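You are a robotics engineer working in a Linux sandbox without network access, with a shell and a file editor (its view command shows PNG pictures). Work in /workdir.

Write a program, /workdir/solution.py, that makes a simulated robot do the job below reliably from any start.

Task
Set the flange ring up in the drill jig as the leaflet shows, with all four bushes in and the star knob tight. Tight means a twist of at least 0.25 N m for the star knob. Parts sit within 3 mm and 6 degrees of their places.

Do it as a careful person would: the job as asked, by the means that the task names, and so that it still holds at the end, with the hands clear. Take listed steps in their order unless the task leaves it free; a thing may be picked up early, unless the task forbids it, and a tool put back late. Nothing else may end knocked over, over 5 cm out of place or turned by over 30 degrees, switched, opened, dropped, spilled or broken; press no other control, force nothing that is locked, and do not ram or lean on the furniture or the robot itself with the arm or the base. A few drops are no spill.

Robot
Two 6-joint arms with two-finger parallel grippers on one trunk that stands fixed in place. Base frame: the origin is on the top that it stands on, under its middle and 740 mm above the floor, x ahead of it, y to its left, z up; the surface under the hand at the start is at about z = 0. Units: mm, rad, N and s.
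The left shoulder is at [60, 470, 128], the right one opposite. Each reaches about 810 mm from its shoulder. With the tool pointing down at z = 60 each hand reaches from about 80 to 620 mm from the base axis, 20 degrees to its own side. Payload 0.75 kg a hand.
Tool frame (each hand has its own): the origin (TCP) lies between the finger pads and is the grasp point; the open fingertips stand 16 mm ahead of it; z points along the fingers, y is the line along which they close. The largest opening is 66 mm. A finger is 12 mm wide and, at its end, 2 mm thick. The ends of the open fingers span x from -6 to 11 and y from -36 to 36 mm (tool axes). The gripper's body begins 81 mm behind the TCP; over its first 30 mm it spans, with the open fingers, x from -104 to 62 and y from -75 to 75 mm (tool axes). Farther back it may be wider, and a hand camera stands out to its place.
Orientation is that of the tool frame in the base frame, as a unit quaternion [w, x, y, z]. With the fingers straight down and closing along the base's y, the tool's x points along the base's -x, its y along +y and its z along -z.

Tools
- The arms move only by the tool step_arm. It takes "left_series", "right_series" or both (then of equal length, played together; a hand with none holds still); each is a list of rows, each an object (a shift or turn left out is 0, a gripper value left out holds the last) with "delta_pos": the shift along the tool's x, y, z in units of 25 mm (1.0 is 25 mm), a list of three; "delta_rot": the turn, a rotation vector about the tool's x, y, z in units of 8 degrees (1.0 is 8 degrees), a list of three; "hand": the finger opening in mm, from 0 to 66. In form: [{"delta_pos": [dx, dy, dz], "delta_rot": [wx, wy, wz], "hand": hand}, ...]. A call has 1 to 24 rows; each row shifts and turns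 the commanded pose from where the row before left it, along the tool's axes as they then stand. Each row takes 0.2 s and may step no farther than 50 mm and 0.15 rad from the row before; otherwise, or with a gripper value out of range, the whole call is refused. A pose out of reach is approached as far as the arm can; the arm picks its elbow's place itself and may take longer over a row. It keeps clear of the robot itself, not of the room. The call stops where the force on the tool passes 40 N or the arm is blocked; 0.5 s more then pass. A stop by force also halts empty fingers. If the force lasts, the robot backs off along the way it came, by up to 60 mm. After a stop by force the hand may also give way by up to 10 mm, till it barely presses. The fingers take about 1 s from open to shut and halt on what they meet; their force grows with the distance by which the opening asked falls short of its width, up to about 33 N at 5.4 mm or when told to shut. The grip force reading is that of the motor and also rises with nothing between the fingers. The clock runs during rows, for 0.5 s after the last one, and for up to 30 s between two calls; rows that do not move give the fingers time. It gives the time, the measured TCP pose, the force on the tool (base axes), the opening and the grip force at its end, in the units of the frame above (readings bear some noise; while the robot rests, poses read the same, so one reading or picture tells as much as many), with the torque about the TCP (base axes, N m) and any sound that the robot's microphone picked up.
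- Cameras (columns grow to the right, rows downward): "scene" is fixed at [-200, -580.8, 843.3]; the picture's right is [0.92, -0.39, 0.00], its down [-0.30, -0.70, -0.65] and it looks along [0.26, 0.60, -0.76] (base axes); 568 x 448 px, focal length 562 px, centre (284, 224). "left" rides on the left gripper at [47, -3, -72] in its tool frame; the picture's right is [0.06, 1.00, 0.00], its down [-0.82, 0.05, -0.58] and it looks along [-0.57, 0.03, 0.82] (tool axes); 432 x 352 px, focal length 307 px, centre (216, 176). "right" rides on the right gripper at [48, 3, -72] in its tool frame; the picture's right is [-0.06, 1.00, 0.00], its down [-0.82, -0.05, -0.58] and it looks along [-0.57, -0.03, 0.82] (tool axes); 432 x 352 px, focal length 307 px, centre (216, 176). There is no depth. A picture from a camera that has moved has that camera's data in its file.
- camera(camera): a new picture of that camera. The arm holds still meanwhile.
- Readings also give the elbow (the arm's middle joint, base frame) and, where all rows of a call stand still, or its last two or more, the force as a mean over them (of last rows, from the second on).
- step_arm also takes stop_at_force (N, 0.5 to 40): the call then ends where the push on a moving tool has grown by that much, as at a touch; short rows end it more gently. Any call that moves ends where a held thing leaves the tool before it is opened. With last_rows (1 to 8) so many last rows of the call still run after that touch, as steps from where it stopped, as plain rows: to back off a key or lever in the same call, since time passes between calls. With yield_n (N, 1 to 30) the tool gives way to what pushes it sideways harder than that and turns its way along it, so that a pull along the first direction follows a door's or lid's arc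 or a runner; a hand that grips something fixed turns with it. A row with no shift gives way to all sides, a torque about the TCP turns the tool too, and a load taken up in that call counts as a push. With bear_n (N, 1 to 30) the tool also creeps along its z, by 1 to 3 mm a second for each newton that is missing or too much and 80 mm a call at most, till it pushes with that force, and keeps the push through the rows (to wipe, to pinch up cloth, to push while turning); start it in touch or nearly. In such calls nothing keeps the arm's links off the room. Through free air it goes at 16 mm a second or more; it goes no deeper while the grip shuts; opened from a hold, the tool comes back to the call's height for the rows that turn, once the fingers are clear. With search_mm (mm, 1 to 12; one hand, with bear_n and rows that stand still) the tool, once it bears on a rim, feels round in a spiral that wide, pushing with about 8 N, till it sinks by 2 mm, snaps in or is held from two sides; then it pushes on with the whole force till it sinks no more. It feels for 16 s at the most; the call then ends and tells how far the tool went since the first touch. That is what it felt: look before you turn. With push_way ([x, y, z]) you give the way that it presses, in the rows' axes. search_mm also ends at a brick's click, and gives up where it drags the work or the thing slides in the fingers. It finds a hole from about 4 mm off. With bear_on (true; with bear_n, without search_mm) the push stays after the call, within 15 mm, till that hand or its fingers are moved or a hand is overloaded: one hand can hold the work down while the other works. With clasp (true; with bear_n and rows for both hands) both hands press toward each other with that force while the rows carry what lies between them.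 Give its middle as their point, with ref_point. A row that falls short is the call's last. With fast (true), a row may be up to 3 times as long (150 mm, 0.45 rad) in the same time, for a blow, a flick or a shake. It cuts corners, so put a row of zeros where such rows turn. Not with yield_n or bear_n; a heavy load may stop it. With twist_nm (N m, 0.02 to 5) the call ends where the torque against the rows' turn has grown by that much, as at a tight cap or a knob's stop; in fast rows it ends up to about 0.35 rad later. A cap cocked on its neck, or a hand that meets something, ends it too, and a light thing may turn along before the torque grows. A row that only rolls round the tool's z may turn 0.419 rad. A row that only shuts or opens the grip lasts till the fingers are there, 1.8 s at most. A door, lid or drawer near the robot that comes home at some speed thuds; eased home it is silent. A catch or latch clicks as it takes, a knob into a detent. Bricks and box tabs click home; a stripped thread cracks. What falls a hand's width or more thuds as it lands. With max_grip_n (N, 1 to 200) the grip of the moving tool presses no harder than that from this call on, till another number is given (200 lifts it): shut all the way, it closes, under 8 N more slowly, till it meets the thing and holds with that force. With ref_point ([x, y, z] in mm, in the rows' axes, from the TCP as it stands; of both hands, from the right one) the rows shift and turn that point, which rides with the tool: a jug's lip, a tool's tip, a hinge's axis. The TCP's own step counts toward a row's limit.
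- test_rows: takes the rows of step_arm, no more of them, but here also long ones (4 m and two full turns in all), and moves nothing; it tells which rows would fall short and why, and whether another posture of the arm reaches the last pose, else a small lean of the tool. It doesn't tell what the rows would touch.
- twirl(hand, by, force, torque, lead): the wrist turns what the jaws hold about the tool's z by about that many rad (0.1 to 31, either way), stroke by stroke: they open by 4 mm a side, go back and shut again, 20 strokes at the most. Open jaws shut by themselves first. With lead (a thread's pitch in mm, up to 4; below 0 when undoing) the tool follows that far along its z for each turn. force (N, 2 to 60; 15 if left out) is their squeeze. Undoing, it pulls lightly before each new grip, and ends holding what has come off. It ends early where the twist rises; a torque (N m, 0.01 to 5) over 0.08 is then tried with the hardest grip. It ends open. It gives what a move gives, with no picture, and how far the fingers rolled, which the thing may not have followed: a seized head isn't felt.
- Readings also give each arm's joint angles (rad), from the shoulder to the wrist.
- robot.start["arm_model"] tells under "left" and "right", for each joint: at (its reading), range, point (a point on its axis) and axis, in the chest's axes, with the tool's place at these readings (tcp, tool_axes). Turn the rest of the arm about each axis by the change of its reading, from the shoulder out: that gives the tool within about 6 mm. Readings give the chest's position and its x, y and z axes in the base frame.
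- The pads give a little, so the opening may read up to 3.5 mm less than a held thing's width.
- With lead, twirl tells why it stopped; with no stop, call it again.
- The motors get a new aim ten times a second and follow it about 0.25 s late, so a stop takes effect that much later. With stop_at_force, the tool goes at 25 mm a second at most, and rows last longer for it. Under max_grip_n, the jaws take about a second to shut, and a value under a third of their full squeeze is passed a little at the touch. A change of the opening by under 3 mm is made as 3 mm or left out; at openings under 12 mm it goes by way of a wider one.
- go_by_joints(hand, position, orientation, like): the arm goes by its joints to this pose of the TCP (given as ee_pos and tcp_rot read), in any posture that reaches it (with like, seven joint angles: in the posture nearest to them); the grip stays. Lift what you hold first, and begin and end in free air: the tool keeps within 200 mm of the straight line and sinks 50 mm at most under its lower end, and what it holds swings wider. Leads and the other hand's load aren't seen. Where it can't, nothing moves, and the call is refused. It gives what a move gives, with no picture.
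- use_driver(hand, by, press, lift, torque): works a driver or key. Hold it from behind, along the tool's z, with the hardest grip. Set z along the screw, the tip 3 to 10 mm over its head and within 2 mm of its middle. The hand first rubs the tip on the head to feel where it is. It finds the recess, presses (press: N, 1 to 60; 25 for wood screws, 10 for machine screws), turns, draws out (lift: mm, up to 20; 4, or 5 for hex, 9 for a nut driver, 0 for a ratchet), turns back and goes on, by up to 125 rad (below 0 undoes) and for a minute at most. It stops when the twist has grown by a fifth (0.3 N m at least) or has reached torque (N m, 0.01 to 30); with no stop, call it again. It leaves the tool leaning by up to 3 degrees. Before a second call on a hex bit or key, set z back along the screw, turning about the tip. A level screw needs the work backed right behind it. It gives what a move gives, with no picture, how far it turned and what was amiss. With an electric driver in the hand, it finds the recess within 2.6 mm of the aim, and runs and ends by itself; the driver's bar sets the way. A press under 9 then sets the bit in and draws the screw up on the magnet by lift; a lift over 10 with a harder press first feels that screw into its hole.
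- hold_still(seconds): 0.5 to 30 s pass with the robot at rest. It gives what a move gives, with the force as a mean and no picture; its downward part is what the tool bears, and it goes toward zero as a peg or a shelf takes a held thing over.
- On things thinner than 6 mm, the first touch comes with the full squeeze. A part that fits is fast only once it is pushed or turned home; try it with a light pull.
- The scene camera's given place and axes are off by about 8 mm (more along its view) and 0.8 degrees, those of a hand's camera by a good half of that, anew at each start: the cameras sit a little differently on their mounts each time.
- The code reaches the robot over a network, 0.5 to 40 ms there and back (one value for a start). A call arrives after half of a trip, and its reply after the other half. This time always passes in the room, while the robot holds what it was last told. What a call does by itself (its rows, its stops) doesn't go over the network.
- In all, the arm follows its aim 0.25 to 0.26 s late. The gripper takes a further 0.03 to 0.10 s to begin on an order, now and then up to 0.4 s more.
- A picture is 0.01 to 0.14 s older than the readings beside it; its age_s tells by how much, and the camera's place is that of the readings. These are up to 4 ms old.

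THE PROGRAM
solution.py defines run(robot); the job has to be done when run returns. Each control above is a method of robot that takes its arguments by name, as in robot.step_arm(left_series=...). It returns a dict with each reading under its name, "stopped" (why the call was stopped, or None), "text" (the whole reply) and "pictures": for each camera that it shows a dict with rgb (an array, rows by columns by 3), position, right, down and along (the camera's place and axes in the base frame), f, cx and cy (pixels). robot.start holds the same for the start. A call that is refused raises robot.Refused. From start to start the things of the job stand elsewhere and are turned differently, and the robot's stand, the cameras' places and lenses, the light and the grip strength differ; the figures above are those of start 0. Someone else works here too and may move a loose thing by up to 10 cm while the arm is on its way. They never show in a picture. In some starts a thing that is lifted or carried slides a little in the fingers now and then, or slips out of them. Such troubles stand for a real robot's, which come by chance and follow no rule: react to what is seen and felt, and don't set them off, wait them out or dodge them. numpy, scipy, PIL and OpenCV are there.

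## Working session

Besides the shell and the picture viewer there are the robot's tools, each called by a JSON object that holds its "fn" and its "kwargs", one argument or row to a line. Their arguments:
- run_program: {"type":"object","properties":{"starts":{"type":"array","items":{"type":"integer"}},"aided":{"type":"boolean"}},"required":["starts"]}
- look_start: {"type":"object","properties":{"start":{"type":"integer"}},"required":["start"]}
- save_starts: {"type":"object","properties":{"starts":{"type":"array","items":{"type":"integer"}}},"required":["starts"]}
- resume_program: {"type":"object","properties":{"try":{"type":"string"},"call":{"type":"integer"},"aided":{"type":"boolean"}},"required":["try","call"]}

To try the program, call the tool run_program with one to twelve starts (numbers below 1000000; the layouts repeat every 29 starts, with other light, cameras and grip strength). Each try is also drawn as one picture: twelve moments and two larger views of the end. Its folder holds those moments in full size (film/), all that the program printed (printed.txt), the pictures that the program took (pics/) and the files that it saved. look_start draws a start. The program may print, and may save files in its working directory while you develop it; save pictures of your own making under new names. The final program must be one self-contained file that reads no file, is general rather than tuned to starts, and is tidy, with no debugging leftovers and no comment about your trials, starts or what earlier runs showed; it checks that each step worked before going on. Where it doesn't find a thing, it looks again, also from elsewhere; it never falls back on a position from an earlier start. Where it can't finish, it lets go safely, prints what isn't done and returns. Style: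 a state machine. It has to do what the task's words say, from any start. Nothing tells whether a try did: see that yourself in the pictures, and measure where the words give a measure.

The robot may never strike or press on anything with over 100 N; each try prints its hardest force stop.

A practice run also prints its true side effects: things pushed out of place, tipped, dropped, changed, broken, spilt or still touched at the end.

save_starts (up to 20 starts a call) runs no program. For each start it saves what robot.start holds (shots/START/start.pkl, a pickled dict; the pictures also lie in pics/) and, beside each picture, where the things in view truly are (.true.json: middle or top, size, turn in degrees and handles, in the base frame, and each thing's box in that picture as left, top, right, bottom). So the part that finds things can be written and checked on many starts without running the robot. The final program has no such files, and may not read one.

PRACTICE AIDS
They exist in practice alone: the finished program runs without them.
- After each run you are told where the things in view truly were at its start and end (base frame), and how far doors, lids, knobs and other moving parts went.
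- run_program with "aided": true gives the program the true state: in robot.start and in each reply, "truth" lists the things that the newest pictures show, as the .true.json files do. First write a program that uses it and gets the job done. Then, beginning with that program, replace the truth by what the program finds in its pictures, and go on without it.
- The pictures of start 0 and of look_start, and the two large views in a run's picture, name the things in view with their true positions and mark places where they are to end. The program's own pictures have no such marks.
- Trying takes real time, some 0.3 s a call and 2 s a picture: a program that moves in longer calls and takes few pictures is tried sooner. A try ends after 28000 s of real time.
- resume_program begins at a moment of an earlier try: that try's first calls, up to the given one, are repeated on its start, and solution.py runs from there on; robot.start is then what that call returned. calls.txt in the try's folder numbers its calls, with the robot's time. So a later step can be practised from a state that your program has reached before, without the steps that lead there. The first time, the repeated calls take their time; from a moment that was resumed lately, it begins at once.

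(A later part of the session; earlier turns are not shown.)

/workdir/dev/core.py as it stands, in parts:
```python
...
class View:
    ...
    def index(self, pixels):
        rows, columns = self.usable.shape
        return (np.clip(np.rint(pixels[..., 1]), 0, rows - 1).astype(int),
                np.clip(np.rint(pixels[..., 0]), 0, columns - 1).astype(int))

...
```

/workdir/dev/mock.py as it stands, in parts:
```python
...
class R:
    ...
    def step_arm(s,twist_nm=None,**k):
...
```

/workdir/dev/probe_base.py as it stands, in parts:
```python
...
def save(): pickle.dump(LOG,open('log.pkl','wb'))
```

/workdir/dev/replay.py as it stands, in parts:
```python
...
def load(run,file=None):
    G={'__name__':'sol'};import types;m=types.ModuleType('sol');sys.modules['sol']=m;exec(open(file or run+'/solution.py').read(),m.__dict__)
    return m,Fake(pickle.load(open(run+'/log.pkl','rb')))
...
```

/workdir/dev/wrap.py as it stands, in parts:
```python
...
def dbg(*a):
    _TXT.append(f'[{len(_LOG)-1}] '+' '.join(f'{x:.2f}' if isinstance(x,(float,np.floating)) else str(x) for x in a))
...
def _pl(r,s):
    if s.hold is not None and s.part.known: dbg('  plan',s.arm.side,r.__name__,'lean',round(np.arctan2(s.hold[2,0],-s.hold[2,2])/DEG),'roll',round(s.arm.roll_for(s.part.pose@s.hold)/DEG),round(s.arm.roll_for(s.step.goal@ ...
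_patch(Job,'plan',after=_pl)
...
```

```bash
cd /workdir; cat src/2_vision.py; cat dev/sum.py dev/seg.sh dev/tr.py dev/pics.py dev/ed.py dev/mk3.sh
```

```text
# ---------------------------------------------------------------- pictures

def soft_step(value, middle, width):
    return np.clip((value - middle) / width + 0.5, 0, 1)


class View:
    """One picture, with what is needed to read edges and colours from it."""

    def __init__(self, picture, rig, gap):
        self.rgb = np.asarray(picture["rgb"], np.float32)
        self.focal = picture["f"]
        self.centre = np.array([picture["cx"], picture["cy"]]) - 0.5
        self.rig, self.gap = rig, gap
        self.camera = rig.camera(rig.errors)
        self.usable = np.zeros(self.rgb.shape[:2], np.uint8)
        self.usable[3:-3, 3:-3] = 1

    def project(self, points):
        """Pixels of points given in the camera's frame."""
        return points[..., :2] / np.maximum(points[..., 2:], 5) * self.focal + self.centre

    def index(self, pixels):
        rows, columns = self.usable.shape
        return (np.clip(np.rint(pixels[..., 1]), 0, rows - 1).astype(int),
                np.clip(np.rint(pixels[..., 0]), 0, columns - 1).astype(int))

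    def shows(self, points):
        return self.usable[self.index(self.project(points))] > 0

    def mask_fingers(self, grip_in_camera):
        for side in (-1, 1):
            corners = finger_corners(self.gap, side)
            corners = np.r_[corners, corners[[-1, 0]] + (0, 80 * side, 0)]
            pixels = self.project(transform(grip_in_camera, corners))
            pixels[0] += 2 * (pixels[0] - pixels[1])
            pixels[-1, 1] = pixels[0, 1]
            outline = [np.rint(pixels).astype(np.int32)]
            cv2.fillPoly(self.usable, outline, 0)
            cv2.polylines(self.usable, outline, True, 0, 7)

    @cached_property
    def tint(self):
        """Log of red to green, of blue to green and of brightness, less those of the bench."""
        logs = np.log(cv2.GaussianBlur(self.rgb, (0, 0), 0.7) + 8)
        tint = np.dstack([logs[..., 0] - logs[..., 1], logs[..., 2] - logs[..., 1], logs.mean(2)])
        lit = tint[(tint[..., 2] > 3.7) & (tint[..., 1] < 0.25) & (self.usable > 0)]
        if len(lit) > 500:
            greenest = np.median(lit[lit[:, 0] < np.percentile(lit[:, 0], 6) + 0.12], axis=0)
            if self.rig.bench_tint is None or greenest[0] < self.rig.bench_tint[0] + 0.08:
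                self.rig.bench_tint = greenest
        return tint if self.rig.bench_tint is None else tint - self.rig.bench_tint

    def likeness(self, material, index):
        """How well the pixels' colours suit a material, from 0 to 1."""
        if material == "finger":
            return soft_step(self.rgb[index].mean(-1), 55, -40)
        red, blue, light = np.moveaxis(self.tint[index], -1, 0)
        if material == "bench":
            return soft_step(red, 0.14, -0.08) * soft_step(abs(blue), 0.17, -0.08)
        if material == "red":
            return soft_step(red + blue, 0.65, 0.3)
        if material == "brass":
            return soft_step(blue, -0.22, -0.16) * soft_step(red + blue, 0.6, -0.3)
        if material == "dark":
            return soft_step(light, -0.2, -0.5)
        grey = soft_step(red, 0.15, 0.08) * soft_step(red, 0.6, -0.15) * soft_step(blue, -0.27, 0.1)
        if material == "wood":
            return grey * soft_step(light, 0, 0.3) * np.maximum(soft_step(blue, -0.03, -0.06),
                                                                soft_step(light, 0.5, 0.2))
        if material == "black":
            return grey * soft_step(light, -0.1, -0.4)
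        if material == "iron":
            return grey * soft_step(blue, 0.02, 0.05) * soft_step(light, -0.7, 0.3)
        return grey * soft_step(blue, -0.06, 0.06) * soft_step(light, -0.45, 0.3)

    def colour_scores(self, shape, poses, unseen=0.4):
        """For each pose in the camera's frame, how well each colour patch is met."""
        scores = []
        for material, points in shape.patches:
            seen = np.einsum("kij,nj->kni", poses[:, :3, :3], points) + poses[:, None, :3, 3]
            index = self.index(self.project(seen))
            scores.append(np.where(self.usable[index], self.likeness(material, index), unseen).mean(1))
        return np.array(scores).T

    def blobs(self, material, radius, count):
        """Rays toward the patches of a material, about so many pixels in radius, that stand out most."""
        def blurred(picture, share):
            return cv2.GaussianBlur(picture.astype(np.float32), (0, 0), share * radius)

        tint = self.tint * self.usable[..., None]
        scores = blurred(self.likeness(material, ...) * self.usable, 0.5)
        scores *= np.sqrt(np.linalg.norm((blurred(tint, 0.5) - blurred(tint, 1.5)) * (2, 2, 1), axis=2))
        while count and scores.max() > 0.1:
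            pixel = cv2.minMaxLoc(scores)[3]
            cv2.circle(scores, pixel, int(1.6 * radius), 0, -1)
            count -= 1
            yield self.camera[:3, :3] @ np.r_[(pixel - self.centre) / self.focal, 1]

    @cached_property
    def edge_maps(self):
        """For eight directions, whether an edge with that normal lies close to a pixel."""
        smooth = cv2.GaussianBlur(self.rgb, (0, 0), 1.0)
        across, down = cv2.Sobel(smooth, -1, 1, 0) / 8, cv2.Sobel(smooth, -1, 0, 1) / 8
        cosine, sine = (across ** 2 - down ** 2).sum(2), 2 * (across * down).sum(2)
        power = np.hypot(cosine, sine) + 1e-6
        strength = soft_step(np.sqrt(power) / (1.5 + 0.02 * smooth.mean(2)), 1.3, 1.6)
        maps = []
        for angle in np.arange(8) * np.pi / 4:
            aligned = soft_step((cosine * np.cos(angle) + sine * np.sin(angle)) / power, 0.7, 0.4)
            near = cv2.GaussianBlur(cv2.dilate(strength * aligned, np.ones((3, 3))), (0, 0), 1.0)
            maps.append(np.where(self.usable, near, 0.3))
        return np.array(maps, np.float32)

    def trace(self, pixels, normals, reach):
        """Edges along each normal: their offsets in pixels and strengths from 0 to 1."""
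        offsets = np.arange(-reach - 2, reach + 2.25, 0.5)
        profile = 0
        for shift in (-1, 0, 1):
            beside = pixels + shift * normals[:, ::-1] * (1, -1)
            grid = (beside[:, None] + offsets[:, None] * normals[:, None]).astype(np.float32)
            profile = profile + cv2.remap(self.rgb, grid, None, cv2.INTER_CUBIC,
                                          borderMode=cv2.BORDER_REPLICATE) / 3
        slope = 2 * np.linalg.norm(gaussian_filter1d(profile, 1.2, axis=1, order=1), axis=2)
        before, middle, after = slope[:, 3:-5], slope[:, 4:-4], slope[:, 5:-3]
        bend = np.minimum(before - 2 * middle + after, -1e-6)
        places = offsets[4:-4] + 0.5 * np.clip(0.5 * (before - after) / bend, -1, 1)
        contrast = np.maximum(middle / (1.5 + 0.02 * profile[:, 4:-4].mean(2)) - 0.5, 0)
        is_peak = (middle >= before) & (middle > after)
        standing_out = middle / (cv2.dilate(middle, np.ones((1, 13))) + 1e-6)
        return places, is_peak * contrast / (contrast + 1) * soft_step(standing_out, 0.3, 0.4)


def stated_camera_pose(picture):
    axes = np.c_[picture["right"], picture["down"], picture["along"]]
    return make_pose(picture["position"], Rotation.from_matrix(axes).as_matrix())


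class Match:
    """Fit of a shape's edges to a picture, from a guessed pose in the camera's frame."""

    EDGE_NOISE = 0.7      # pixels, for each 4 pixels of edge

    def __init__(self, view, shape, guess, covariance, blockers, reaches=(7, 4, 2)):
        self.view, self.shape, self.guess, self.blockers = view, shape, guess, blockers
        self.root = np.linalg.cholesky(covariance + np.diag(spread(0.02, 0.02, 0.01, 0.01) ** 2))
        self.shift = np.zeros(6)      # twist from the guess, in standard deviations
        self.information, self.pull = np.zeros((6, 6)), np.zeros(6)
        self.support = self.share = self.quality = 0.0
        if self.sample():
            self.search_picture()
        for reach in reaches:
            if not self.sample():
                self.support = self.quality = 0.0
                break
            self.refine(reach)
        self.colours = view.colour_scores(shape, self.pose[None], unseen=0.6)[0]

    @property
    def pose(self):
        return self.guess @ from_twist(self.root @ self.shift)

    @property
    def convincing(self):
        """Bright steel may mirror the dark hand, so a flawless outline needs no colour."""
        return (self.support > 0.55 and self.share > 0.15 and self.colours[0] > 1.1 - self.support
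                or self.support > 0.88 and self.share > 0.5)

    @cached_property
    def merit(self):
        """How well edges and colour agree, for a fit whose place was not known before."""
        index = self.view.index(self.view.project(transform(self.pose, self.shape.core)))
        own, bench = (self.view.likeness(material, index).mean() for material in (self.shape.material, "bench"))
        return self.quality * np.minimum([self.share + 0.4, 0.7 + own, 1.3 - bench], 1).prod()

    def sample(self):
        """Pick the edge points in sight; note how they move with the pose."""
        pose, view = self.pose, self.view
        eye = inverse(pose)[:3, 3]
        edges = self.shape.edges_from(eye)
        edges = edges[~self.shape.hides(edges[:, :3], eye, -0.4)]
        sure_count = edges[:, 6].sum()
        edges = edges[view.shows(transform(pose, edges[:, :3]))]
        for shape, other in self.blockers:
            back = inverse(other)
            edges = edges[~shape.hides(transform(back @ pose, edges[:, :3]), back[:3, 3], 0.8)]
        self.share = edges[:, 6].sum() / max(sure_count, 1)
        if edges[:, 6].sum() < 10:
            return False
        points = transform(pose, edges[:, :3])
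        self.pixels = view.project(points)
        steps = view.project(transform(pose, edges[:, :3] + edges[:, 3:6])) - self.pixels
        lengths = np.linalg.norm(steps, axis=1) + 1e-9
        self.normals = steps[:, ::-1] * (1, -1) / lengths[:, None]
        self.weights, self.sure = np.minimum(lengths / 4, 1), edges[:, 6]
        moves = [np.broadcast_to(axis, points.shape) for axis in np.eye(3)]
        moves += [np.cross(axis, edges[:, :3]) for axis in np.eye(3)]
        moves = np.einsum("ij,knj->nik", pose[:3, :3], np.array(moves))
        depth = points[:, 2, None, None]
        self.flow = view.focal / depth * (moves[:, :2] - points[:, :2, None] / depth * moves[:, 2:])
        self.slopes = np.einsum("ni,nik->nk", self.normals, self.flow)
        return True

    def trial_shifts(self, step, reach, most):
        """Grid of pose changes, `step` pixels apart, along the directions that show most."""
        scaled = self.slopes @ self.root * np.sqrt(2 * self.weights / self.weights.sum())[:, None]
        _, gains, directions = np.linalg.svd(scaled, full_matrices=False)
        spans = np.minimum(3 * gains, reach)
        while np.prod(2 * (spans // step) + 1) > most:
            step *= 1.1
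        axes = [np.arange(-(span // step), span // step + 1) * step / max(gain, 1e-6)
                for span, gain in zip(spans, gains)]
        return np.stack(np.meshgrid(*axes), -1).reshape(-1, 6) @ directions, step

    def search_picture(self):
        """Where the guess may be many pixels off, try out poses from coarse to fine."""
        reach = 150
        while reach > 4:
            shifts, step = self.trial_shifts(3, reach, 9000)
            if len(shifts) < 20:
                return
            some = slice(None, None, len(self.pixels) // 110 + 1)
            twists = (shifts @ self.root.T).astype(np.float32)
            pixels = self.pixels[some] + np.einsum("nik,hk->hni", self.flow[some], twists, optimize=True)
            facing = np.rint(np.arctan2(*self.normals[some].T[::-1]) * 8 / np.pi).astype(int) % 8
            weights = self.weights[some] * (0.5 + self.sure[some])
            scores = self.view.edge_maps[(facing, *self.view.index(pixels))] @ weights / weights.sum()
            scores -= 0.008 * ((self.shift + shifts) ** 2).sum(1)
            best = np.argsort(-scores)[:150]
            pose = self.pose
            poses = np.array([pose @ from_twist(twist) for twist in twists[best]])
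            colours = self.view.colour_scores(self.shape, poses).mean(1)
            self.shift = self.shift + shifts[best[np.argmax(scores[best] + 0.5 * colours)]]
            reach = 1.5 * step if step > 3.5 and self.sample() else 0

    def refine(self, reach):
        places, strengths = self.view.trace(self.pixels, self.normals, reach)
        slopes, rows = self.slopes @ self.root, np.arange(len(places))
        change = np.zeros(6)
        if reach > 2:
            grid = np.arange(-reach, reach + 0.1, 0.25)
            rewards = (strengths[..., None] * np.exp(-(places[..., None] - grid) ** 2 / (0.3 * reach))).max(1)
            shifts, _ = self.trial_shifts(reach / 6, reach * 0.6, 3000)
            cells = np.clip(np.rint((shifts @ slopes.T + reach) * 4), 0, len(grid) - 1).astype(int)
            scores = rewards[rows, cells] @ self.weights / self.weights.sum()
            change = shifts[np.argmax(scores - 0.004 * ((self.shift + shifts) ** 2).sum(1))]
        for width in (1.5, 1.0, 0.7, 0.6):
            misses = places - (slopes @ change)[:, None]
            fitness = strengths / (1 + (misses / (1.5 * width)) ** 2) ** 2
            nearest = fitness.argmax(1)
            weights = self.weights * fitness[rows, nearest] / self.EDGE_NOISE ** 2
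            found = places[rows, nearest]
            change = np.linalg.solve(slopes.T * weights @ slopes + np.eye(6),
                                     slopes.T @ (weights * found) - self.shift)
        self.shift = self.shift + change
        misses = found - slopes @ change
        self.information = self.slopes.T * weights @ self.slopes
        self.pull = self.slopes.T @ (weights * misses)
        met = (abs(misses) < 1.2) & (strengths[rows, nearest] > 0.25)
        self.support = np.average(met, weights=self.weights * self.sure)
        self.quality = np.average(fitness[rows, nearest], weights=self.weights * (0.5 + self.sure))


def candidates(view, shape, count=3):
    """Level poses on the bench at which the picture has the shape's colours."""
    step = np.clip(shape.radius / 7, 3, 8)
    grid = np.mgrid[WORK_X[0]:WORK_X[1]:step, WORK_Y[0]:WORK_Y[1]:step, 0:1].reshape(3, -1).T
    to_camera = inverse(view.camera)
    material, points = shape.patches[0]
    probes = ring_points(np.hypot(*points[:, :2].T).min(), points[0, 2], 6)
    index = view.index(view.project(transform(to_camera, grid[:, None] + probes)))
    grid = grid[(view.likeness(material, index) * view.usable[index]).mean(1) > 0.3]
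    if not len(grid):
        return []
    yaws = np.arange(0, shape.period, 9 * DEG) if shape.period > 2 else [0.0]
    scores = []
    for yaw in yaws:
        poses = np.tile(to_camera @ level_pose(yaw=yaw), (len(grid), 1, 1))
        poses[:, :3, 3] = transform(to_camera, grid)
        colours = view.colour_scores(shape, poses)
        scores.append(colours.prod(1) ** (1 / colours.shape[1]))
    scores, found = np.array(scores), []
    while len(found) < count and scores.max() > 0.5:
        turn, place = np.unravel_index(scores.argmax(), scores.shape)
        found.append(level_pose(*grid[place], yaws[turn]))
        scores[:, np.linalg.norm(grid - grid[place], axis=1) < 20] = 0
    return found


# compact account: sum.py run...
import sys,re,itertools
for run in sys.argv[1:]:
    E=[]
    for l in open(run+'/dbg.txt'):
        if not re.search('RETRY|TEXT|REFUSED|DROP|NOTE|Error',l): continue
        m=re.match(r'\[(\d+)\] (.*)',l)
        if not m: E.append(('',l.strip()[:60]));continue
        t=re.sub(r'\s+',' ',m[2]).replace('NOTE ','').replace('. ',' ').replace('.]',']').replace('[ ','[')
        for a,b in(('rest button ','B'),('drill bush ','D'),('flange ',''),('bush plate','plate'),('centring ',''),('thrust ',''),('star ',''),('RETRY ','R '),('confirm ','c'),('TEXT step_arm ',''),('plan ',''),('approach lean','lean'),('hand out of reach, approached as far as the arm can','OOR')): t=t.replace(a,b)
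        if t.startswith('cTrue'): t=re.sub(r'\[.*?\] \d+ ','',t,1)
        if t.startswith('cFalse'): t='cFalse'
        E.append((m[1],t.strip()[:90]))
    print('##',run.split('start')[1],'; '.join((lambda g:f'{g[0][0]} {k}'+(f' x{len(g)}' if len(g)>1 else ''))(list(g)) for k,g in itertools.groupby(E,key=lambda e:e[1]))[:1500])
#!/bin/bash
# dev/seg.sh run from to [exclude regex]
awk -v a=$2 -v b=$3 '{n=substr($1,2)+0} n>=a&&n<=b' /workdir/runs/$1/dbg.txt | grep -vE "${4:-XXXX}" | sed -E 's/  +/ /g; s/\[ /[/g; s/ \]/]/g; s/\. / /g; s/\.\]/]/g; s/,//g' | cut -c1-${5:-150}
# truth of things by name: tr.py run name idx...
import sys,pickle
L=pickle.load(open(f'/workdir/runs/{sys.argv[1]}/log.pkl','rb'))
for i in map(int,sys.argv[3:]):
    r=L[i][2];print(i,L[i][0],' '.join(f"{[int(x) for x in t['centre']]}t{t['tilt']}y{t['yaw']:.0f}".replace(' ','') for t in r.get('truth',[]) if t['name']==sys.argv[2]))
# montage of logged pictures: pics.py run cols scale idx...
import sys,pickle,numpy as np,cv2
def montage(ims,cols,scale,out='/workdir/tmp/a.png'):
    T=[]
    for n,im,flip in ims:
        im=np.ascontiguousarray(im[::-1,::-1] if flip else im).astype(np.uint8);im=cv2.resize(im,(int(432*scale),int(352*scale)),interpolation=cv2.INTER_AREA if scale<1 else cv2.INTER_CUBIC)
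        cv2.putText(im,str(n),(2,12),0,.42,(255,255,0));T.append(im)
    while len(T)%cols: T.append(T[0]*0)
    cv2.imwrite(out,np.vstack([np.hstack(T[i:i+cols]) for i in range(0,len(T),cols)])[...,::-1])
if __name__=='__main__':
    ims=[]
    for a in sys.argv[3:]:
        if '_' in a: L=pickle.load(open(f'/workdir/runs/{a}/log.pkl','rb'));r=a.split('start')[1];continue
        i=int(a)
        while L[i][0]!='camera': i+=1
        (c,p),=L[i][2]['pictures'].items();ims.append((f'{r}:{i}',np.asarray(p['rgb']),c!='scene'))
    montage(ims,int(sys.argv[1]),float(sys.argv[2]))
def sub(file,*pairs):
    import glob
    f=glob.glob(f'/workdir/src/{file}_*.py')[0] if isinstance(file,int) else file
    s=open(f).read()
    for a,b in zip(pairs[::2],pairs[1::2]):
        assert s.count(a)==1,(s.count(a),a);s=s.replace(a,b)
    open(f,'w').write(s)
def func(file,name,new):
    """replace a whole def (top-level or method)"""
    import glob,re
    f=glob.glob(f'/workdir/src/{file}_*.py')[0];L=open(f).read().split('\n')
    i,=[n for n,l in enumerate(L) if re.match(rf'\s*def {name}\(',l)];ind=len(L[i])-len(L[i].lstrip());j=i+1
    while j<len(L) and (not L[j].strip() or len(L[j])-len(L[j].lstrip())>ind): j+=1
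    while not L[j-1].strip(): j-=1
    L[i:j+(not new)]=new.strip('\n').split('\n') if new else [];open(f,'w').write('\n'.join(L))
#!/bin/bash
cd /workdir; export OMP_NUM_THREADS=1; for a in "$@"; do python3 dev/mock.py $a 2>&1 | tr '\n' ' '; echo;  grep -E "confirm|plan |skipp|Error" tmp/dbg.txt | grep -v "==" | grep -v "lean 0 .*tilt 0" | grep -v confirm | sed -E 's/  +/ /g; s/NOTE //; s/plan //; s/approach //' | cut -c1-75 | paste - - | head -14; done
```

```bash
cd /workdir; sed -i "s/'anyhow'\*(s.step.grasp.play>4)/'anyhow'*int(s.step.grasp.play>4)/" dev/wrap.py; for r in runs/018_start*; do echo "## $r"; grep -A40 "== plan | flange" $r/dbg.txt | grep -E "  plan " | head -3 | cut -c1-120; grep -E "left the tool" $r/dbg.txt | cut -c1-60 | tr '\n' ';'; echo; done
```

```text
## runs/018_start0
[147]   plan left approach lean 0 roll -3 2 tilt 0  

## runs/018_start13
[163]   plan right approach lean 0 roll 6 4 tilt 0  
[219]   plan right approach lean 10 roll 23 4 tilt 10  
[264]   plan right approach lean 30 roll -120 -17 tilt 12  
[174]    TEXT step_arm stopped in row 20 (right hand): the h;
## runs/018_start2
[152]   plan left approach lean 0 roll 6 -9 tilt 0  

## runs/018_start2009
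[1308]   plan right approach lean 0 roll 7 8 tilt 0  
[91]    TEXT step_arm stopped in row 12 (right hand): the he;[1379]    TEXT step_arm stopped in row 8 (left hand): the he;
## runs/018_start2011
[307]   plan left approach lean 0 roll 0 -18 tilt 0  
[417]    TEXT step_arm stopped in row 20 (right hand): the h;
## runs/018_start2013
[258]   plan right approach lean 0 roll 2 8 tilt 0  

## runs/018_start2015
[242]   plan right approach lean 0 roll 65 0 tilt 0  
[282]   plan right approach lean 0 roll 67 0 tilt 1  
[323]   plan right approach lean 0 roll 72 0 tilt 1  
[252]    TEXT step_arm stopped in row 8 (right hand): the he;[292]    TEXT step_arm stopped in row 4 (right hand): the he;[333]    TEXT step_arm stopped in row 1 (right hand): the he;[373]    TEXT step_arm stopped in row 3 (right hand): the he;[412]    TEXT step_arm stopped in row 8 (right hand): the he;[453]    TEXT step_arm stopped in row 1 (right hand): the he;[496]    TEXT step_arm stopped in row 3 (right hand): the he;
## runs/018_start2019
[979]   plan left approach lean 0 roll -3 3 tilt 0  
[139]    TEXT step_arm stopped in row 24 (left hand): the he;
## runs/018_start2023
[414]   plan right approach lean 0 roll 6 7 tilt 0  
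[455]   plan right approach lean 0 roll -2 7 tilt 1  

## runs/018_start4
[157]   plan right approach lean 0 roll 3 7 tilt 0  

## runs/018_start5
[154]   plan left approach lean 0 roll 3 -18 tilt 0  

## runs/018_start6
[148]   plan right approach lean 0 roll 6 6 tilt 0  
[185]   plan right approach lean 0 roll 8 6 tilt 0  
[155]    TEXT step_arm stopped in row 8 (right hand): the he;
```

```bash
cd /workdir; python3 dev/sum.py runs/018_start*
```

```text
## 0 221 coax 5.00; 223 coaxed 0.13; 251 coax 3.70; 253 coaxed 2.96
## 13 58 coax 3.40; 59 None right OOR: row 5 (row 5: the arm would meet the robot's body; short by 6.0 mm and 0.0; 59 R B1 recover; 174 stopped in row 20 (right hand): the held thing left the tool; the commanded pose is now th; 174 R ring recover; 186 R ring search; 217 cTrue ring [169 -116 8] 10; 238 coax 4.10; 240 coaxed -0.30; 250 R ring search; 262 cTrue ring [127 -19 36] 12; 395 coax 3.30; 397 coaxed 1.18
## 2 116 coax 5.20; 119 coaxed -2.95; 254 coax 6.00; 257 coaxed -0.42; 326 R collar search; 340 cTrue collar [186 -145 1] 2
## 2009 54 DROP B1 [104 -60 49]; 56 R B1 recover; 67 R B1 search; 70 cFalse; 77 cTrue B1 [6 -101 13] 179; 79 R B1 approach; 79 right lean -140 roll -155 -76 tilt 179 detour; 91 stopped in row 12 (right hand): the held thing left the tool; the commanded pose is now th; 91 R B1 recover; 105 R B1 search; 119 cFalse x6; 198 cTrue B1 [-23 449 9] 97; 198 R B1 search; 265 cFalse x7; 484 cTrue B1 [-25 448 7] 97; 484 R B1 search; 493 cFalse x7; 730 cTrue B1 [99 380 8] 93; 730 R B1 search; 744 cTrue B1 [47 547 8] 76; 744 R B1 search; 761 cFalse x8; 965 cTrue B1 [97 380 8] 93; 965 R B1 search; 979 cTrue B1 [45 547 7] 75; 979 R B1 search; 989 cTrue B1 [122 425 7] 74; 989 R B1 search; 992 cFalse x3; 1024 cTrue B1 [7 447 14] 126; 1024 R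 B1 search; 1024 skipped B1; 1041 DROP B2 [282 -179 130]; 1043 R B2 recover; 1054 R B2 search; 1069 cTrue B2 [287 -183 18] 1; 1089 coax 6.10; 1091 coaxed 0.67; 1115 DROP B3 [169 -28 132]; 1117 R B3 recover; 1127 R B3 search; 1140 cFalse x3; 1173 cTrue B3 [154 -29 24] 89; 1180 R B3 approach; 1180 right lean -120 roll 115 -54 tilt 89 detour; 1251 DROP boss [159 -210 152]; 1253 R boss recover; 1264 R boss search; 1279 cTrue boss [160 -211 1] 0; 1368 R D1 search; 1379 stopped in row 8 (left hand): the held thing left the tool; the commanded pose is now the ; 1379 R D1 recover; 1392 R D1 search; 1408 cTrue D1 [383 151 9] 102; 1410 R D1 approach; 1410 left lean -90 roll -135 -65 tilt 102 detour; 1412 R D1 search; 1428 cTrue D1 [384 262 10] 102; 1434 R D1 search; 1450 cTru
## 2011 54 DROP B1 [192 66 130]; 56 R B1 recover; 67 R B1 search; 81 cTrue B1 [184 75 26] 4; 120 DROP B2 [101 129 130]; 122 R B2 recover; 133 R B2 search; 143 None right OOR: row 10 (row 10: the arm would meet the robot's body; short by 2.0 mm and 0; 143 R B2 recover; 143 R B2 search; 164 cFalse x2; 183 cTrue B2 [56 162 10] 3; 230 DROP B3 [136 23 44]; 232 R B3 recover; 251 DROP boss [177 218 151]; 253 R boss recover; 264 R boss search; 279 cTrue boss [163 259 2] 1; 349 DROP plate [238 -204 136]; 351 R plate recover; 361 R plate search; 375 cTrue plate [237 -203 1] 1; 417 stopped in row 20 (right hand): the held thing left the tool; the commanded pose is now th; 417 R D1 recover; 429 R D1 search; 442 cFalse x3; 471 cTrue D1 [210 -66 14] 179; 475 R D1 approach; 475 right lean 130 roll 70 -148 tilt 179 detour; 478 R D1 search; 492 cFalse x2; 524 cTrue D1 [392 110 8] 88; 529 R D1 search; 543 stopped in row 18 (right hand): the force on the tool passed its limit at 58 N (the readin; 543 R D1 recover; 543 R D1 search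; 561 cFalse x13; 699 cTrue D1 [210 -65 15] 178; 701 R D1 approach; 701 right lean 130 roll 74 -148 tilt 178 detour; 704 R D1 search; 708 cFalse; 719 cTrue D1 [210 -65 15] 177; 721 R D1 approach; 721 right lean 130 roll 80 -148 tilt 177 detour; 725 R D1 search; 729 cFalse x2; 760 cTrue D1 [422 136 10] 71; 764 R D1 search; 780 cTrue D1 [455 162 9] 83; 782 R D1 approach; 782 left give_up lean 90 roll -143 134 tilt 83 detour; 782 skipped D1; 800 DROP D2 [77 -168 133]; 802 R D2 rec
## 2013 52 DROP B1 [241 -282 132]; 54 R B1 recover; 65 R B1 search; 80 cTrue B1 [252 -318 27] 3; 102 coax 4.00; 104 coaxed 1.92; 154 DROP B3 [201 -47 132]; 156 R B3 recover; 168 R B3 search; 182 cTrue B3 [289 -43 9] 90; 194 R B3 choose; 298 DROP plate [146 67 137]; 300 R plate recover; 310 R plate search; 324 cTrue plate [129 109 9] 8; 352 R D1 search; 406 skipped D1; 406 R D2 search; 461 skipped D2; 461 R D3 search; 516 skipped D3; 516 R D4 search; 571 skipped D4; 586 DROP collar [149 -55 122]; 588 R collar recover; 598 R collar search; 611 cTrue collar [165 -26 57] 3
## 2015 54 DROP B1 [108 -65 132]; 56 R B1 recover; 67 R B1 search; 83 cTrue B1 [115 -69 26] 4; 102 coax 4.20; 104 coaxed -1.14; 156 DROP B3 [327 -216 52]; 158 R B3 recover; 170 R B3 search; 184 cTrue B3 [326 -217 16] 3; 252 stopped in row 8 (right hand): the held thing left the tool; the commanded pose is now the; 252 R ring recover; 265 R ring search; 280 cTrue ring [29 -320 0] 1; 292 stopped in row 4 (right hand): the held thing left the tool; the commanded pose is now the; 292 R ring recover; 306 R ring search; 321 cTrue ring [26 -322 1] 1; 333 stopped in row 1 (right hand): the held thing left the tool; the commanded pose is now the; 333 R ring recover; 346 R ring search; 361 cTrue ring [26 -321 1] 1; 373 stopped in row 3 (right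 hand): the held thing left the tool; the commanded pose is now the; 373 R ring recover; 386 R ring search; 401 cTrue ring [29 -318 0] 0; 412 stopped in row 8 (right hand): the held thing left the tool; the commanded pose is now the; 412 R ring recover; 426 R ring search; 441 cTrue ring [23 -319 1] 1; 453 stopped in row 1 (right hand): the held thing left the tool; the commanded pose is now the; 453 R ring recover; 466 R ring search; 482 cTrue ring [30 -326 1] 1; 496 stopped in row 3 (right hand): the held thing left the tool; the commanded pose is now the; 496 R ring recover
## 2019 51 DROP B1 [131 77 131]; 53 R B1 recover; 63 R B1 search; 66 cFalse x5; 97 cTrue B1 [125 98 8] 91; 139 stopped in row 24 (left hand): the held thing left the tool; the commanded pose is now the; 139 R B2 recover; 151 R B2 search; 154 cFalse x11; 240 cTrue B2 [5 446 8] 89; 240 R B2 search; 305 cFalse x7; 442 None left OOR: row 12 (row 12: joint 1 at its end (1 is at the shoulder); short by 8.0 mm ; 442 R B2 recover; 442 R B2 search; 464 cFalse x4; 567 None left OOR: row 11 (row 11: joint 1 at its end (1 is at the shoulder); short by 11.0 mm; 567 R B2 recover; 567 R B2 search; 586 cTrue B2 [120 517 8] 71; 586 R B2 search; 592 cFalse; 600 cTrue B2 [8 493 8] 90; 600 R B2 search; 608 cFalse x3; 760 None left OOR: row 21 (row 21: joint 1 at its end (1 is at the shoulder); short by 9.0 mm ; 760 R B2 recover; 760 R B2 search; 767 cFalse x2; 781 None left OOR: row 14 (row 14: the arm would meet the robot's body; short by 16.0 mm and 0; 781 R B2 recover; 781 R B2 search; 781 skipped B2; 839 R B3 approach; 839 left lean 0 roll 8 28 tilt 0 detour; 842 None left OOR: row 9 (row 9: the arm would meet the robot's body; short by 1.0 mm and 0.07; 842 R B3 recover; 860 DROP B3 [170 11 128]; 862 R B3 recover;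 873 R B3 search; 876 cFalse; 888 cTrue B3 [127 33 12] 178; 890 R B3 approach; 890 left lean -140 roll 155 -36 tilt 178 detour; 1023 DROP plate [157 -40 98]; 1025 R plate recover; 1044 DROP D1 [181 -138 134]; 1046 R D1 recover; 1056 R D1 search; 1071 cTrue D1 [109 -74 24] 91; 1073 R D1 appr
## 2023 53 DROP B1 [278 -306 133]; 55 R B1 recover; 66 R B1 search; 81 cTrue B1 [273 -307 24] 91; 106 coax 4.90; 108 coaxed -0.23; 131 DROP B2 [169 -107 132]; 133 R B2 recover; 144 R B2 search; 158 cFalse x7; 224 cTrue B2 [-6 -442 8] 89; 224 R B2 search; 235 cFalse x5; 338 cTrue B2 [187 -287 8] 89; 382 DROP B3 [158 -24 89]; 384 R B3 recover; 403 DROP boss [138 -58 154]; 405 R boss recover; 426 DROP ring [72 -233 133]; 428 R ring recover; 439 R ring search; 453 cTrue ring [4 -251 -0] 1; 526 DROP D1 [238 25 130]; 528 R D1 recover; 539 R D1 search; 554 cFalse x2; 580 cTrue D1 [142 20 24] 86; 582 R D1 approach;  if s.hold is not None and s.part.known: dbg('  plan',s.arm.s;  TypeError: can't multiply sequence by non-int of type 'numpy
## 4 125 R boss plan
## 5 118 coax 4.80; 120 coaxed 1.26; 207 R D1 search; 259 coax 3.00; 261 coaxed 1.61
## 6 81 coax 4.70; 83 coaxed 1.54; 84 coax 5.30; 86 coaxed 0.72; 155 stopped in row 8 (right hand): the held thing left the tool; the commanded pose is now the; 155 R ring recover; 168 R ring search; 183 cTrue ring [28 -294 -1] 0/workdir/dev/sum.py:11: DeprecationWarning: 'count' is passed as positional argument
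  if t.startswith('cTrue'): t=re.sub(r'\[.*?\] \d+ ','',t,1)
```

```bash
cd /workdir; dev/seg.sh 018_start2015 242 253 "^.{0,8} +[mM] " 170; echo; dev/seg.sh 018_start2015 323 334 "^.{0,8} +[mM] " 170;  python3 dev/tr.py 018_start2015 "flange ring" 246 249 250 251 252 330 331 332 333
```

```text
[242] plan right approach lean 0 roll 65 0 tilt 0 
[242] == approach | flange ring right t 421.40 tries 0
[244] mv [53 -285 64] miss [0.8 -0 0] [0.1 0 0.3] F [-1.7 -0.7 1.9] gap 66.10
[246] mv [33 -280 24] miss [-0.1 0.1 0] [0.1 -0 -0.1] F [0.6 0.9 1.6] gap 34.00
[247] == pick | flange ring right t 432.90 tries 0
[248] mv [32 -280 7] miss [1 0.4 0.2] [-0.3 -0.3 0.4] F [-1.1 -0.5 2.2] gap 34.00
[249] mv [32 -280 7] miss [-0.7 -1 -0.2] [-0.2 0 0.6] F [-0.9 0.8 -0.1] gap 34.00
[250] mv [32 -280 7] miss [0.6 -0.9 -0.1] [-0.2 -0.2 -0] F [-0.6 0.5 -0.6] gap 34.00
[251] fingers 0 22.00 32.50
[252] TEXT step_arm stopped in row 8 (right hand): the held thing left the tool; the commanded pose is now the measured one stopped in row 8 (right hand): the held thing 
[252] RETRY flange ring recover
[252] == recover | flange ring right t 440.40 tries 1

[323] plan right approach lean 0 roll 72 0 tilt 1 
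[323] == approach | flange ring right t 549.60 tries 4
[324] mv [52 -285 65] miss [1.3 0.5 -0.8] [-0.1 -0.2 -0.6] F [0.0 0.8 1.9] gap 66.10
[326] mv [33 -283 26] miss [0.1 0.4 -1.2] [-0 0 -0] F [0.1 -0.6 2.2] gap 34.00
[327] == pick | flange ring right t 557.30 tries 4
[328] mv [33 -283 8] miss [0 0.1 -0.2] [-0.1 -0 0] F [-0.6 0.2 2.1] gap 34.00
[329] fingers 0 22.10 33.10
[330] mv [33 -283 48] miss [-0.6 -2 -0.2] [-0.7 0 0.6] F [-0.4 0.9 -9.1] gap 23.60
[330] == carry | flange ring right t 562.40 tries 4
[333] TEXT step_arm stopped in row 1 (right hand): the held thing left the tool; the commanded pose is now the measured one stopped in row 1 (right hand): the held thing 
[333] RETRY flange ring recover
[333] == recover | flange ring right t 563.20 tries 5
246 step_arm [17,-317,8]t0y66
249 step_arm [17,-317,8]t0y66
250 step_arm [17,-317,8]t0y66
251 step_arm [17,-317,8]t0y66
252 step_arm [26,-320,8]t0y72
330 step_arm [24,-321,33]t16y68
331 camera [24,-321,33]t16y68
332 test_rows [23,-321,10]t1y69
333 step_arm [23,-321,8]t0y69
```

```bash
cd /workdir; cat > dev/r1.py <<'E'
# ring grips over all runs: finger gap, force, grip pose, outcome
import sys,re,glob
for run in sorted(glob.glob('/workdir/runs/01[3-9]_start*')+glob.glob('/workdir/runs/0[2-9]*_start*')):
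    try: L=open(run+'/dbg.txt').read().split('\n')
    except: continue
    for i,l in enumerate(L):
        if '== pick | flange' in l:
            seg=[]
            for m in L[i+1:]:
                if '== insert' in m or '== recover' in m or '== plan' in m: seg.append(m);break
                seg.append(m)
            mv=[re.sub(r'\s+',' ',m) for m in seg if ' mv ' in m];f=[m for m in seg if 'fingers' in m]
            print(run.split('/')[-1],l.split()[6],re.findall(r'mv \[(.*?)\]',mv[0])[:1] if mv else '',f[0].split('fingers')[1] if f else '',[m.split('gap')[1].strip() for m in mv[1:]][:5],'SLIP' if any('left the tool' in m for m in seg) else 'DROP' if any('DROP' in m for m in seg) else '')
E
python3 dev/r1.py | tr -d "'" | cut -c1-130
```

```text
017_start0 left [274. 402. 7.]  0 21.80 32.90 [34.00, 34.00, 21.80, 21.80, 21.80] 
017_start1015 left [269. 405. 7.]  0 22.50 19.90 [33.80, 33.80, 36.50] DROP
017_start1015 left [272. 402. 7.]  0 22.20 19.90 [22.20, 22.20, 22.20, 22.20, 22.20] 
017_start1051 right [ 49. -296. 7.]  0 21.80 28.90 [21.80, 21.80, 21.80, 21.80, 21.80] 
017_start1057 right [ 73. -299. 7.]  0 22.20 25.00 [22.20, 36.20] DROP
017_start1093 right [ 172. -302. 7.]  0 21.80 32.80 [21.80, 21.80, 21.80, 21.80, 21.80] 
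017_start13 right [ 73. -297. 7.]  0 22.40 27.90 [22.40, 22.40, 22.40, 22.40, 22.40] 
017_start15 left [254. 402. 7.]  0 22.40 32.90 [34.00, 22.40, 22.40, 22.40, 22.40] 
017_start7 right [ 46. -295. 7.]  0 21.90 33.50 [21.90, 21.90, 21.90, 21.90, 21.90] 
018_start0 left [271. 403. 7.]  0 22.00 33.00 [22.00, 22.00, 22.00, 22.00, 22.00] 
018_start13 right [ 73. -296. 7.]  0 22.40 27.80 [22.40] SLIP
018_start13 right [ 209. -117. 15.]  0 22.40 27.80 [22.40, 22.40, 22.40, 22.40, 22.40] 
018_start13 right [104. -51. 47.]  0 22.10 28.00 [22.10, 22.10, 22.10, 22.10, 22.10] 
018_start2 left [262. 230. 7.]  0 22.50 33.50 [34.00, 34.00, 22.50, 22.50, 22.50] 
018_start2009 right [ 47. -248. 7.]  0 21.80 24.90 [34.00, 21.80, 22.10, 22.10, 22.10] 
018_start2011 left [265. 297. 7.]  0 21.80 33.00 [34.00, 21.80, 21.80, 21.80, 21.80] 
018_start2013 right [ 78. -298. 7.]  0 21.90 20.60 [33.90, 21.90, 21.90, 21.90, 21.90] 
018_start2015 right [ 32. -280. 7.]  0 22.00 32.50 [34.00, 34.00] SLIP
018_start2015 right [ 41. -282. 7.]  0 21.60 33.10 [22.90] SLIP
018_start2015 right [ 33. -283. 8.]  0 22.10 33.10 [23.60] SLIP
018_start2015 right [ 31. -282. 8.]  0 22.10 32.90 [23.20] SLIP
018_start2015 right [ 40. -280. 7.]  0 21.80 33.00 [34.00, 34.00] SLIP
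018_start2015 right [ 34. -281. 7.]  0 21.80 32.90 [23.00] SLIP
018_start2015 right [ 32. -285. 7.]  0 22.10 33.20 [34.00, 34.00, 23.20, 0.00, 0.00] SLIP
018_start2019 left [134. 259. 7.]  0 21.80 33.40 [21.80, 22.10, 21.80, 21.80] 
018_start2023 right [ 48. -252. 7.]  0 22.40 32.50 [22.10, 36.30] DROP
018_start2023 right [ 45. -249. 7.]  0 22.40 33.00 [34.00, 22.40, 22.40, 22.40, 22.40] 
018_start4 right [ 68. -253. 7.]  0 22.10 33.30 [22.10, 22.10, 22.10, 22.10, 22.10] 
018_start5 left [257. 268. 7.]  0 21.80 33.00 [33.90, 21.80, 21.80, 21.80, 21.80] 
018_start6 right [ 65. -298. 7.]  0 22.00 25.40 [] SLIP
018_start6 right [ 68. -290. 6.]  0 22.00 24.90 [22.00, 22.00, 22.00, 22.00, 22.00] 
```

```bash
cd /workdir; python3 dev/pics.py 3 0.9 018_start2015 245 327 331 018_start2013 260 264 266; ls runs/018_start2015 runs/018_start2015/film | head -30
```

```text
runs/018_start2015:
calls.txt
dbg.txt
film
film.png
log.pkl
pics
printed.txt
snap.pkl
solution.py

runs/018_start2015/film:
00_0s.png
01_25s.png
02_71s.png
03_102s.png
04_133s.png
05_182s.png
06_266s.png
07_337s.png
08_417s.png
09_522s.png
10_725s.png
11_826s.png
```

View /workdir/tmp/a.png

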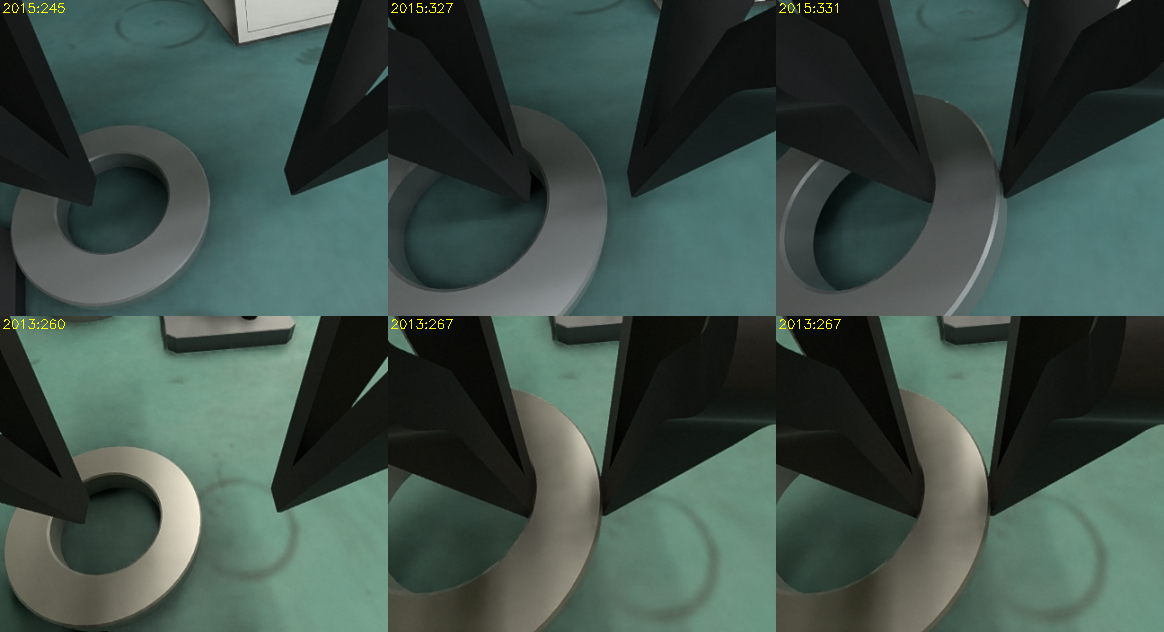

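```bash
cd /workdir; cat > dev/r2.py <<'E'
import sys,re,glob,pickle,numpy as np
np.set_printoptions(precision=2,suppress=True,linewidth=200)
for run in sorted(glob.glob('/workdir/runs/%s_start*'%sys.argv[1])):
    T=open(run+'/dbg.txt').read().split('\n');L=None
    for l in T:
        if '== carry | flange' in l:
            L=L or pickle.load(open(run+'/log.pkl','rb'));i=int(l[1:l.index(']')]);side=l.split()[6];r=L[i][2]
            t=[[t for t in L[j][2].get('truth',[]) if t['name']=='flange ring'] for j in (i-1,i)]
            print(run.split('start')[1],i,side,r[side+'_wrist_force'],r[side+'_torque'],r[side+'_finger_gap'],r[side+'_gripper_force'],[(x[0]['centre'],x[0]['tilt']) for x in t if x], 'eez',L[i-1][2][side+'_ee_pos'][2],r[side+'_ee_pos'][2])
E
python3 dev/r2.py 018 | sed 's/\.0,/,/g; s/, /,/g'; python3 -c "
from PIL import Image
a=Image.open('/workdir/runs/018_start2015/film/09_522s.png');print(a.size);a.save('/workdir/tmp/a.png')"
```

```text
0 155 left [0.6,0,-8.3] [0.23,-0.24,-0.03] 22.0 32.9 [([262,367,8.0],0),([262,363,48.0],0)] eez 23.5 63.1
13 171 right [0,1.4,-8.9] [0.12,-0.31,0.01] 22.4 28.1 [([36,-297,8.0],0),([31,-296,48.0],1)] eez 20.2 59.6
13 227 right [0.3,0.8,-9.1] [0.09,-0.31,-0.04] 22.4 28.8 [([171,-115,17.0],11),([167,-113,56.0],11)] eez 26.4 64.3
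13 273 right [0.4,0.4,-8.5] [-0.19,0.06,-0.08] 22.1 28.1 [([131,-18,45.0],13),([127,-11,88.0],16)] eez 56.4 100.2
2 161 left [0,0.7,-8.9] [-0.25,0.11,-0.01] 22.5 32.9 [([286,258,8.0],0),([286,259,48.0],1)] eez 23.6 62.6
2009 1316 right [-0.2,1,-9.1] [0.15,-0.25,0.02] 21.8 25.6 [([9,-256,8.0],0),([8,-255,47.0],0)] eez 24.1 63.6
2011 315 left [-0.5,-0.3,-8.5] [-0.28,0.12,0.02] 21.8 33.2 [([287,330,8.0],0),([288,333,47.0],0)] eez 22.7 61.7
2013 266 right [0,1.1,-9.3] [0.09,-0.28,0.05] 21.9 20.9 [([36,-298,8.0],0),([34,-294,48.0],4)] eez 18.8 59.6
2015 289 right [-0.5,0.3,-9.3] [0.32,-0.06,0.02] 22.9 33.5 [([26,-319,8.0],0),([26,-320,36.0],12)] eez 20.9 58.4
2015 330 right [-0.4,0.9,-9.1] [0.31,-0.02,-0.03] 23.6 33.6 [([24,-321,8.0],0),([24,-321,33.0],16)] eez 22.0 61.4
2015 370 right [-0.4,1.1,-8.9] [0.3,0.01,0.01] 23.2 33.0 [([24,-321,8.0],0),([24,-322,35.0],12)] eez 22.1 59.6
2015 450 right [0,-0.7,-9.1] [0.33,0.02,-0.04] 23.0 33.2 [([20,-318,8.0],0),([22,-319,33.0],15)] eez 21.4 59.2
2015 493 right [0.4,1.5,-10.5] [0.34,0.02,0.01] 23.2 32.8 [([27,-324,8.0],0),([26,-325,35.0],13)] eez 21.7 59.7
2019 986 left [-0.3,-0.4,-8.4] [-0.19,0.24,-0.02] 21.8 33.0 [([169,272,8.0],0),([173,274,49.0],0)] eez 23.5 64.3
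2023 421 right [0.9,0.8,-8.9] [0.15,-0.27,0.01] 22.1 33.0 [([17,-259,8.0],0),([15,-258,48.0],1)] eez 25.3 66.0
2023 464 right [0.7,1.8,-9.7] [0.13,-0.26,0.03] 22.4 33.3 [([14,-253,8.0],0),([11,-251,47.0],1)] eez 23.3 63.2
4 164 right [-0.5,0.5,-10.0] [0.13,-0.26,0.0] 22.1 33.5 [([27,-250,8.0],0),([25,-249,48.0],1)] eez 23.0 63.5
5 162 left [0.5,-0.6,-8.8] [-0.26,0.14,0.01] 21.8 33.3 [([284,298,8.0],0),([288,302,47.0],0)] eez 20.3 60.1
6 193 right [-0.6,0.7,-8.7] [0.14,-0.27,-0.01] 22.0 25.4 [([31,-292,8.0],0),([26,-290,52.0],1)] eez 19.0 62.0
(640, 400)
```

View /workdir/tmp/a.png

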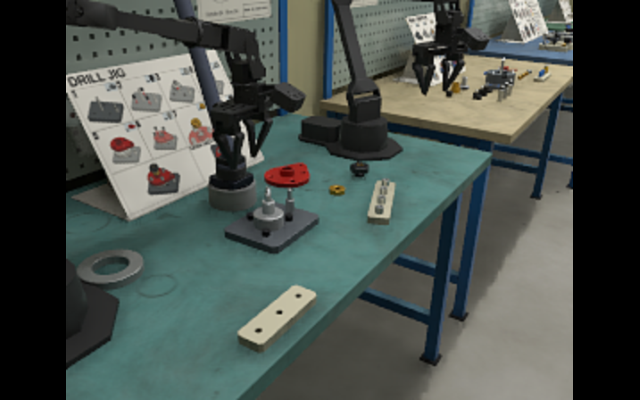

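```bash
cd /workdir; cat dev/snap.py; sed -n 325,333p runs/018_start2015/calls.txt; cp solution.py tmp/sol018.py; cat > solution.py <<'E'
import numpy as np
def run(robot):
    def st(rows,**k):
        r=robot.step_arm(right_series=rows,**k)
        t=[(t['centre'],t['tilt']) for t in r.get('truth',[]) if t['name']=='flange ring']
        print(r['right_ee_pos'],r['right_wrist_force'][2],r['right_finger_gap'],t,(r['stopped'] or '')[:70]);return r
    def dz(d,n=2): return st([{'delta_pos':[0,0,d/25/n]}]*n+[{}]*2)
    print(robot.start['right_ee_pos'])
    for i in range(6): dz(4)
    dz(-14,4);dz(-3)
    st([{'hand':0}]*3)
    dz(-45,8);st([{}]*8);dz(-45,6);st([{}]*8)
E
```

```text
# records the pictures of each search and confirm, with the truth
_SN=[];_on=[None]
def _sn_look(view,s):
    if _on[0]:
        _SN.append(dict(kind=_on[0],i=len(_LOG)-1,name=s.lost.name if s.lost else s.part.name,camera=view.camera,usable=view.usable,tint=view.rig.bench_tint,group=_on[1:],
            bodies={b.name:b.pose for b in s.belief.bodies if b.known}))
        _pickle.dump([dict(d,usable=np.packbits(d['usable'])) for d in _SN],open('snap.pkl','wb'))
_patch(Job,'look',after=_sn_look)
def _sn_wrap(name):
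    f=getattr(Job,name)
    def g(s,*a):
        old=list(_on);_on[:]=[name,len(_LOG),*a[1:]]
        try: return f(s,*a)
        finally: _on[:]=old
    g.__name__=name;setattr(Job,name,g)
_sn_wrap('search');_sn_wrap('confirm')
325 555.4 s camera
326 557.3 s step_arm
327 557.3 s camera
328 558.9 s step_arm
329 560.2 s step_arm
330 562.4 s step_arm
331 562.4 s camera
332 562.6 s test_rows
333 563.2 s step_arm
```

{"fn": "resume_program", "kwargs": {
  "try": "018_start2015",
  "call": 328,
  "aided": true
}}

```text
start 2015: the program ran to its end; ended at 580 s after 13 calls; force stops 0; side effects: none; picture: runs/019_start2015/film.png
truly, at the start (base frame, mm): jig base middle [145.0, -47.0, 47.0], turned 90.0 degrees; rest button middle [326.0, -313.0, 17.0], turned 91.0 degrees; rest button middle [325.0, -265.0, 17.0], turned 91.0 degrees; rest button middle [324.0, -217.0, 17.0], turned 91.0 degrees; centring boss middle [160.0, -196.0, 25.0], turned 114.0 degrees; flange ring middle [17.0, -317.0, 8.0], turned 66.0 degrees; bush plate middle [18.0, 184.0, 14.0], turned 98.0 degrees; drill bush middle [296.0, 104.0, 18.0], turned 111.0 degrees; drill bush middle [278.0, 149.0, 18.0], turned 111.0 degrees; drill bush middle [260.0, 193.0, 18.0], turned 111.0 degrees; drill bush middle [243.0, 238.0, 18.0], turned 111.0 degrees; thrust collar middle [158.0, 169.0, 6.0], turned 83.0 degrees; star knob middle [150.0, 288.0, 14.0], turned 73.0 degrees; bush stand middle [269.0, 171.0, 8.0], turned 111.0 degrees; button stand middle [325.0, -265.0, 8.0], turned 91.0 degrees
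truly, at the end (base frame, mm): jig base middle [146.0, -50.0, 47.0], turned 92.0 degrees; rest button middle [105.0, -64.0, 17.0], turned -47.0 degrees; rest button middle [169.0, -99.0, 17.0], turned 32.0 degrees; rest button middle [167.0, -26.0, 17.0], turned -149.0 degrees; centring boss middle [147.0, -63.0, 41.0], turned 121.0 degrees; flange ring middle [25.0, -332.0, 8.0], turned 74.0 degrees; bush plate middle [18.0, 184.0, 14.0], turned 98.0 degrees; drill bush middle [296.0, 104.0, 18.0], turned 111.0 degrees; drill bush middle [278.0, 149.0, 18.0], turned 111.0 degrees; drill bush middle [260.0, 193.0, 18.0], turned 111.0 degrees; drill bush middle [243.0, 238.0, 18.0], turned 111.0 degrees; thrust collar middle [158.0, 169.0, 6.0], turned 83.0 degrees; star knob middle [150.0, 288.0, 14.0], turned 73.0 degrees; bush stand middle [269.0, 171.0, 8.0], turned 111.0 degrees; button stand middle [324.0, -266.0, 8.0], turned 91.0 degrees; leaflet middle [-196.0, 24.0, 133.0], turned 90.0 degrees
[35.4, -285.6, 22.4]
[35.1, -286.1, 18.9] 3.0 34.0 [([23.0, -322.0, 8.0], 0)] 
[35.4, -287.0, 16.0] 1.8 34.0 [([23.0, -322.0, 8.0], 0)] 
[35.4, -287.3, 15.7] 1.5 34.0 [([23.0, -322.0, 8.0], 0)] 
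[35.2, -287.5, 15.5] 2.3 34.0 [([23.0, -322.0, 8.0], 0)] 
[35.3, -287.8, 15.3] 2.1 34.0 [([23.0, -322.0, 8.0], 0)] 
[35.3, -288.0, 15.1] 2.1 34.0 [([23.0, -322.0, 8.0], 0)] 
[36.8, -293.8, 21.2] -4.3 34.0 [([23.0, -323.0, 8.0], 0)] 
[36.5, -293.1, 24.8] -3.3 34.0 [([23.0, -323.0, 8.0], 0)] 
[36.6, -292.3, 25.4] -2.2 21.8 [([27.0, -328.0, 8.0], 0)] 
[35.8, -291.7, 68.0] -3.1 0.0 [([25.0, -332.0, 8.0], 0)] stopped in row 9 (right hand): the held thing left the tool; the comma
[35.8, -291.5, 68.5] 0.4 0.0 [([25.0, -332.0, 8.0], 0)] 
[34.8, -290.7, 106.5] -3.3 0.0 [([25.0, -332.0, 8.0], 0)] 
[34.5, -290.2, 106.9] -2.8 0.0 [([25.0, -332.0, 8.0], 0)]
```

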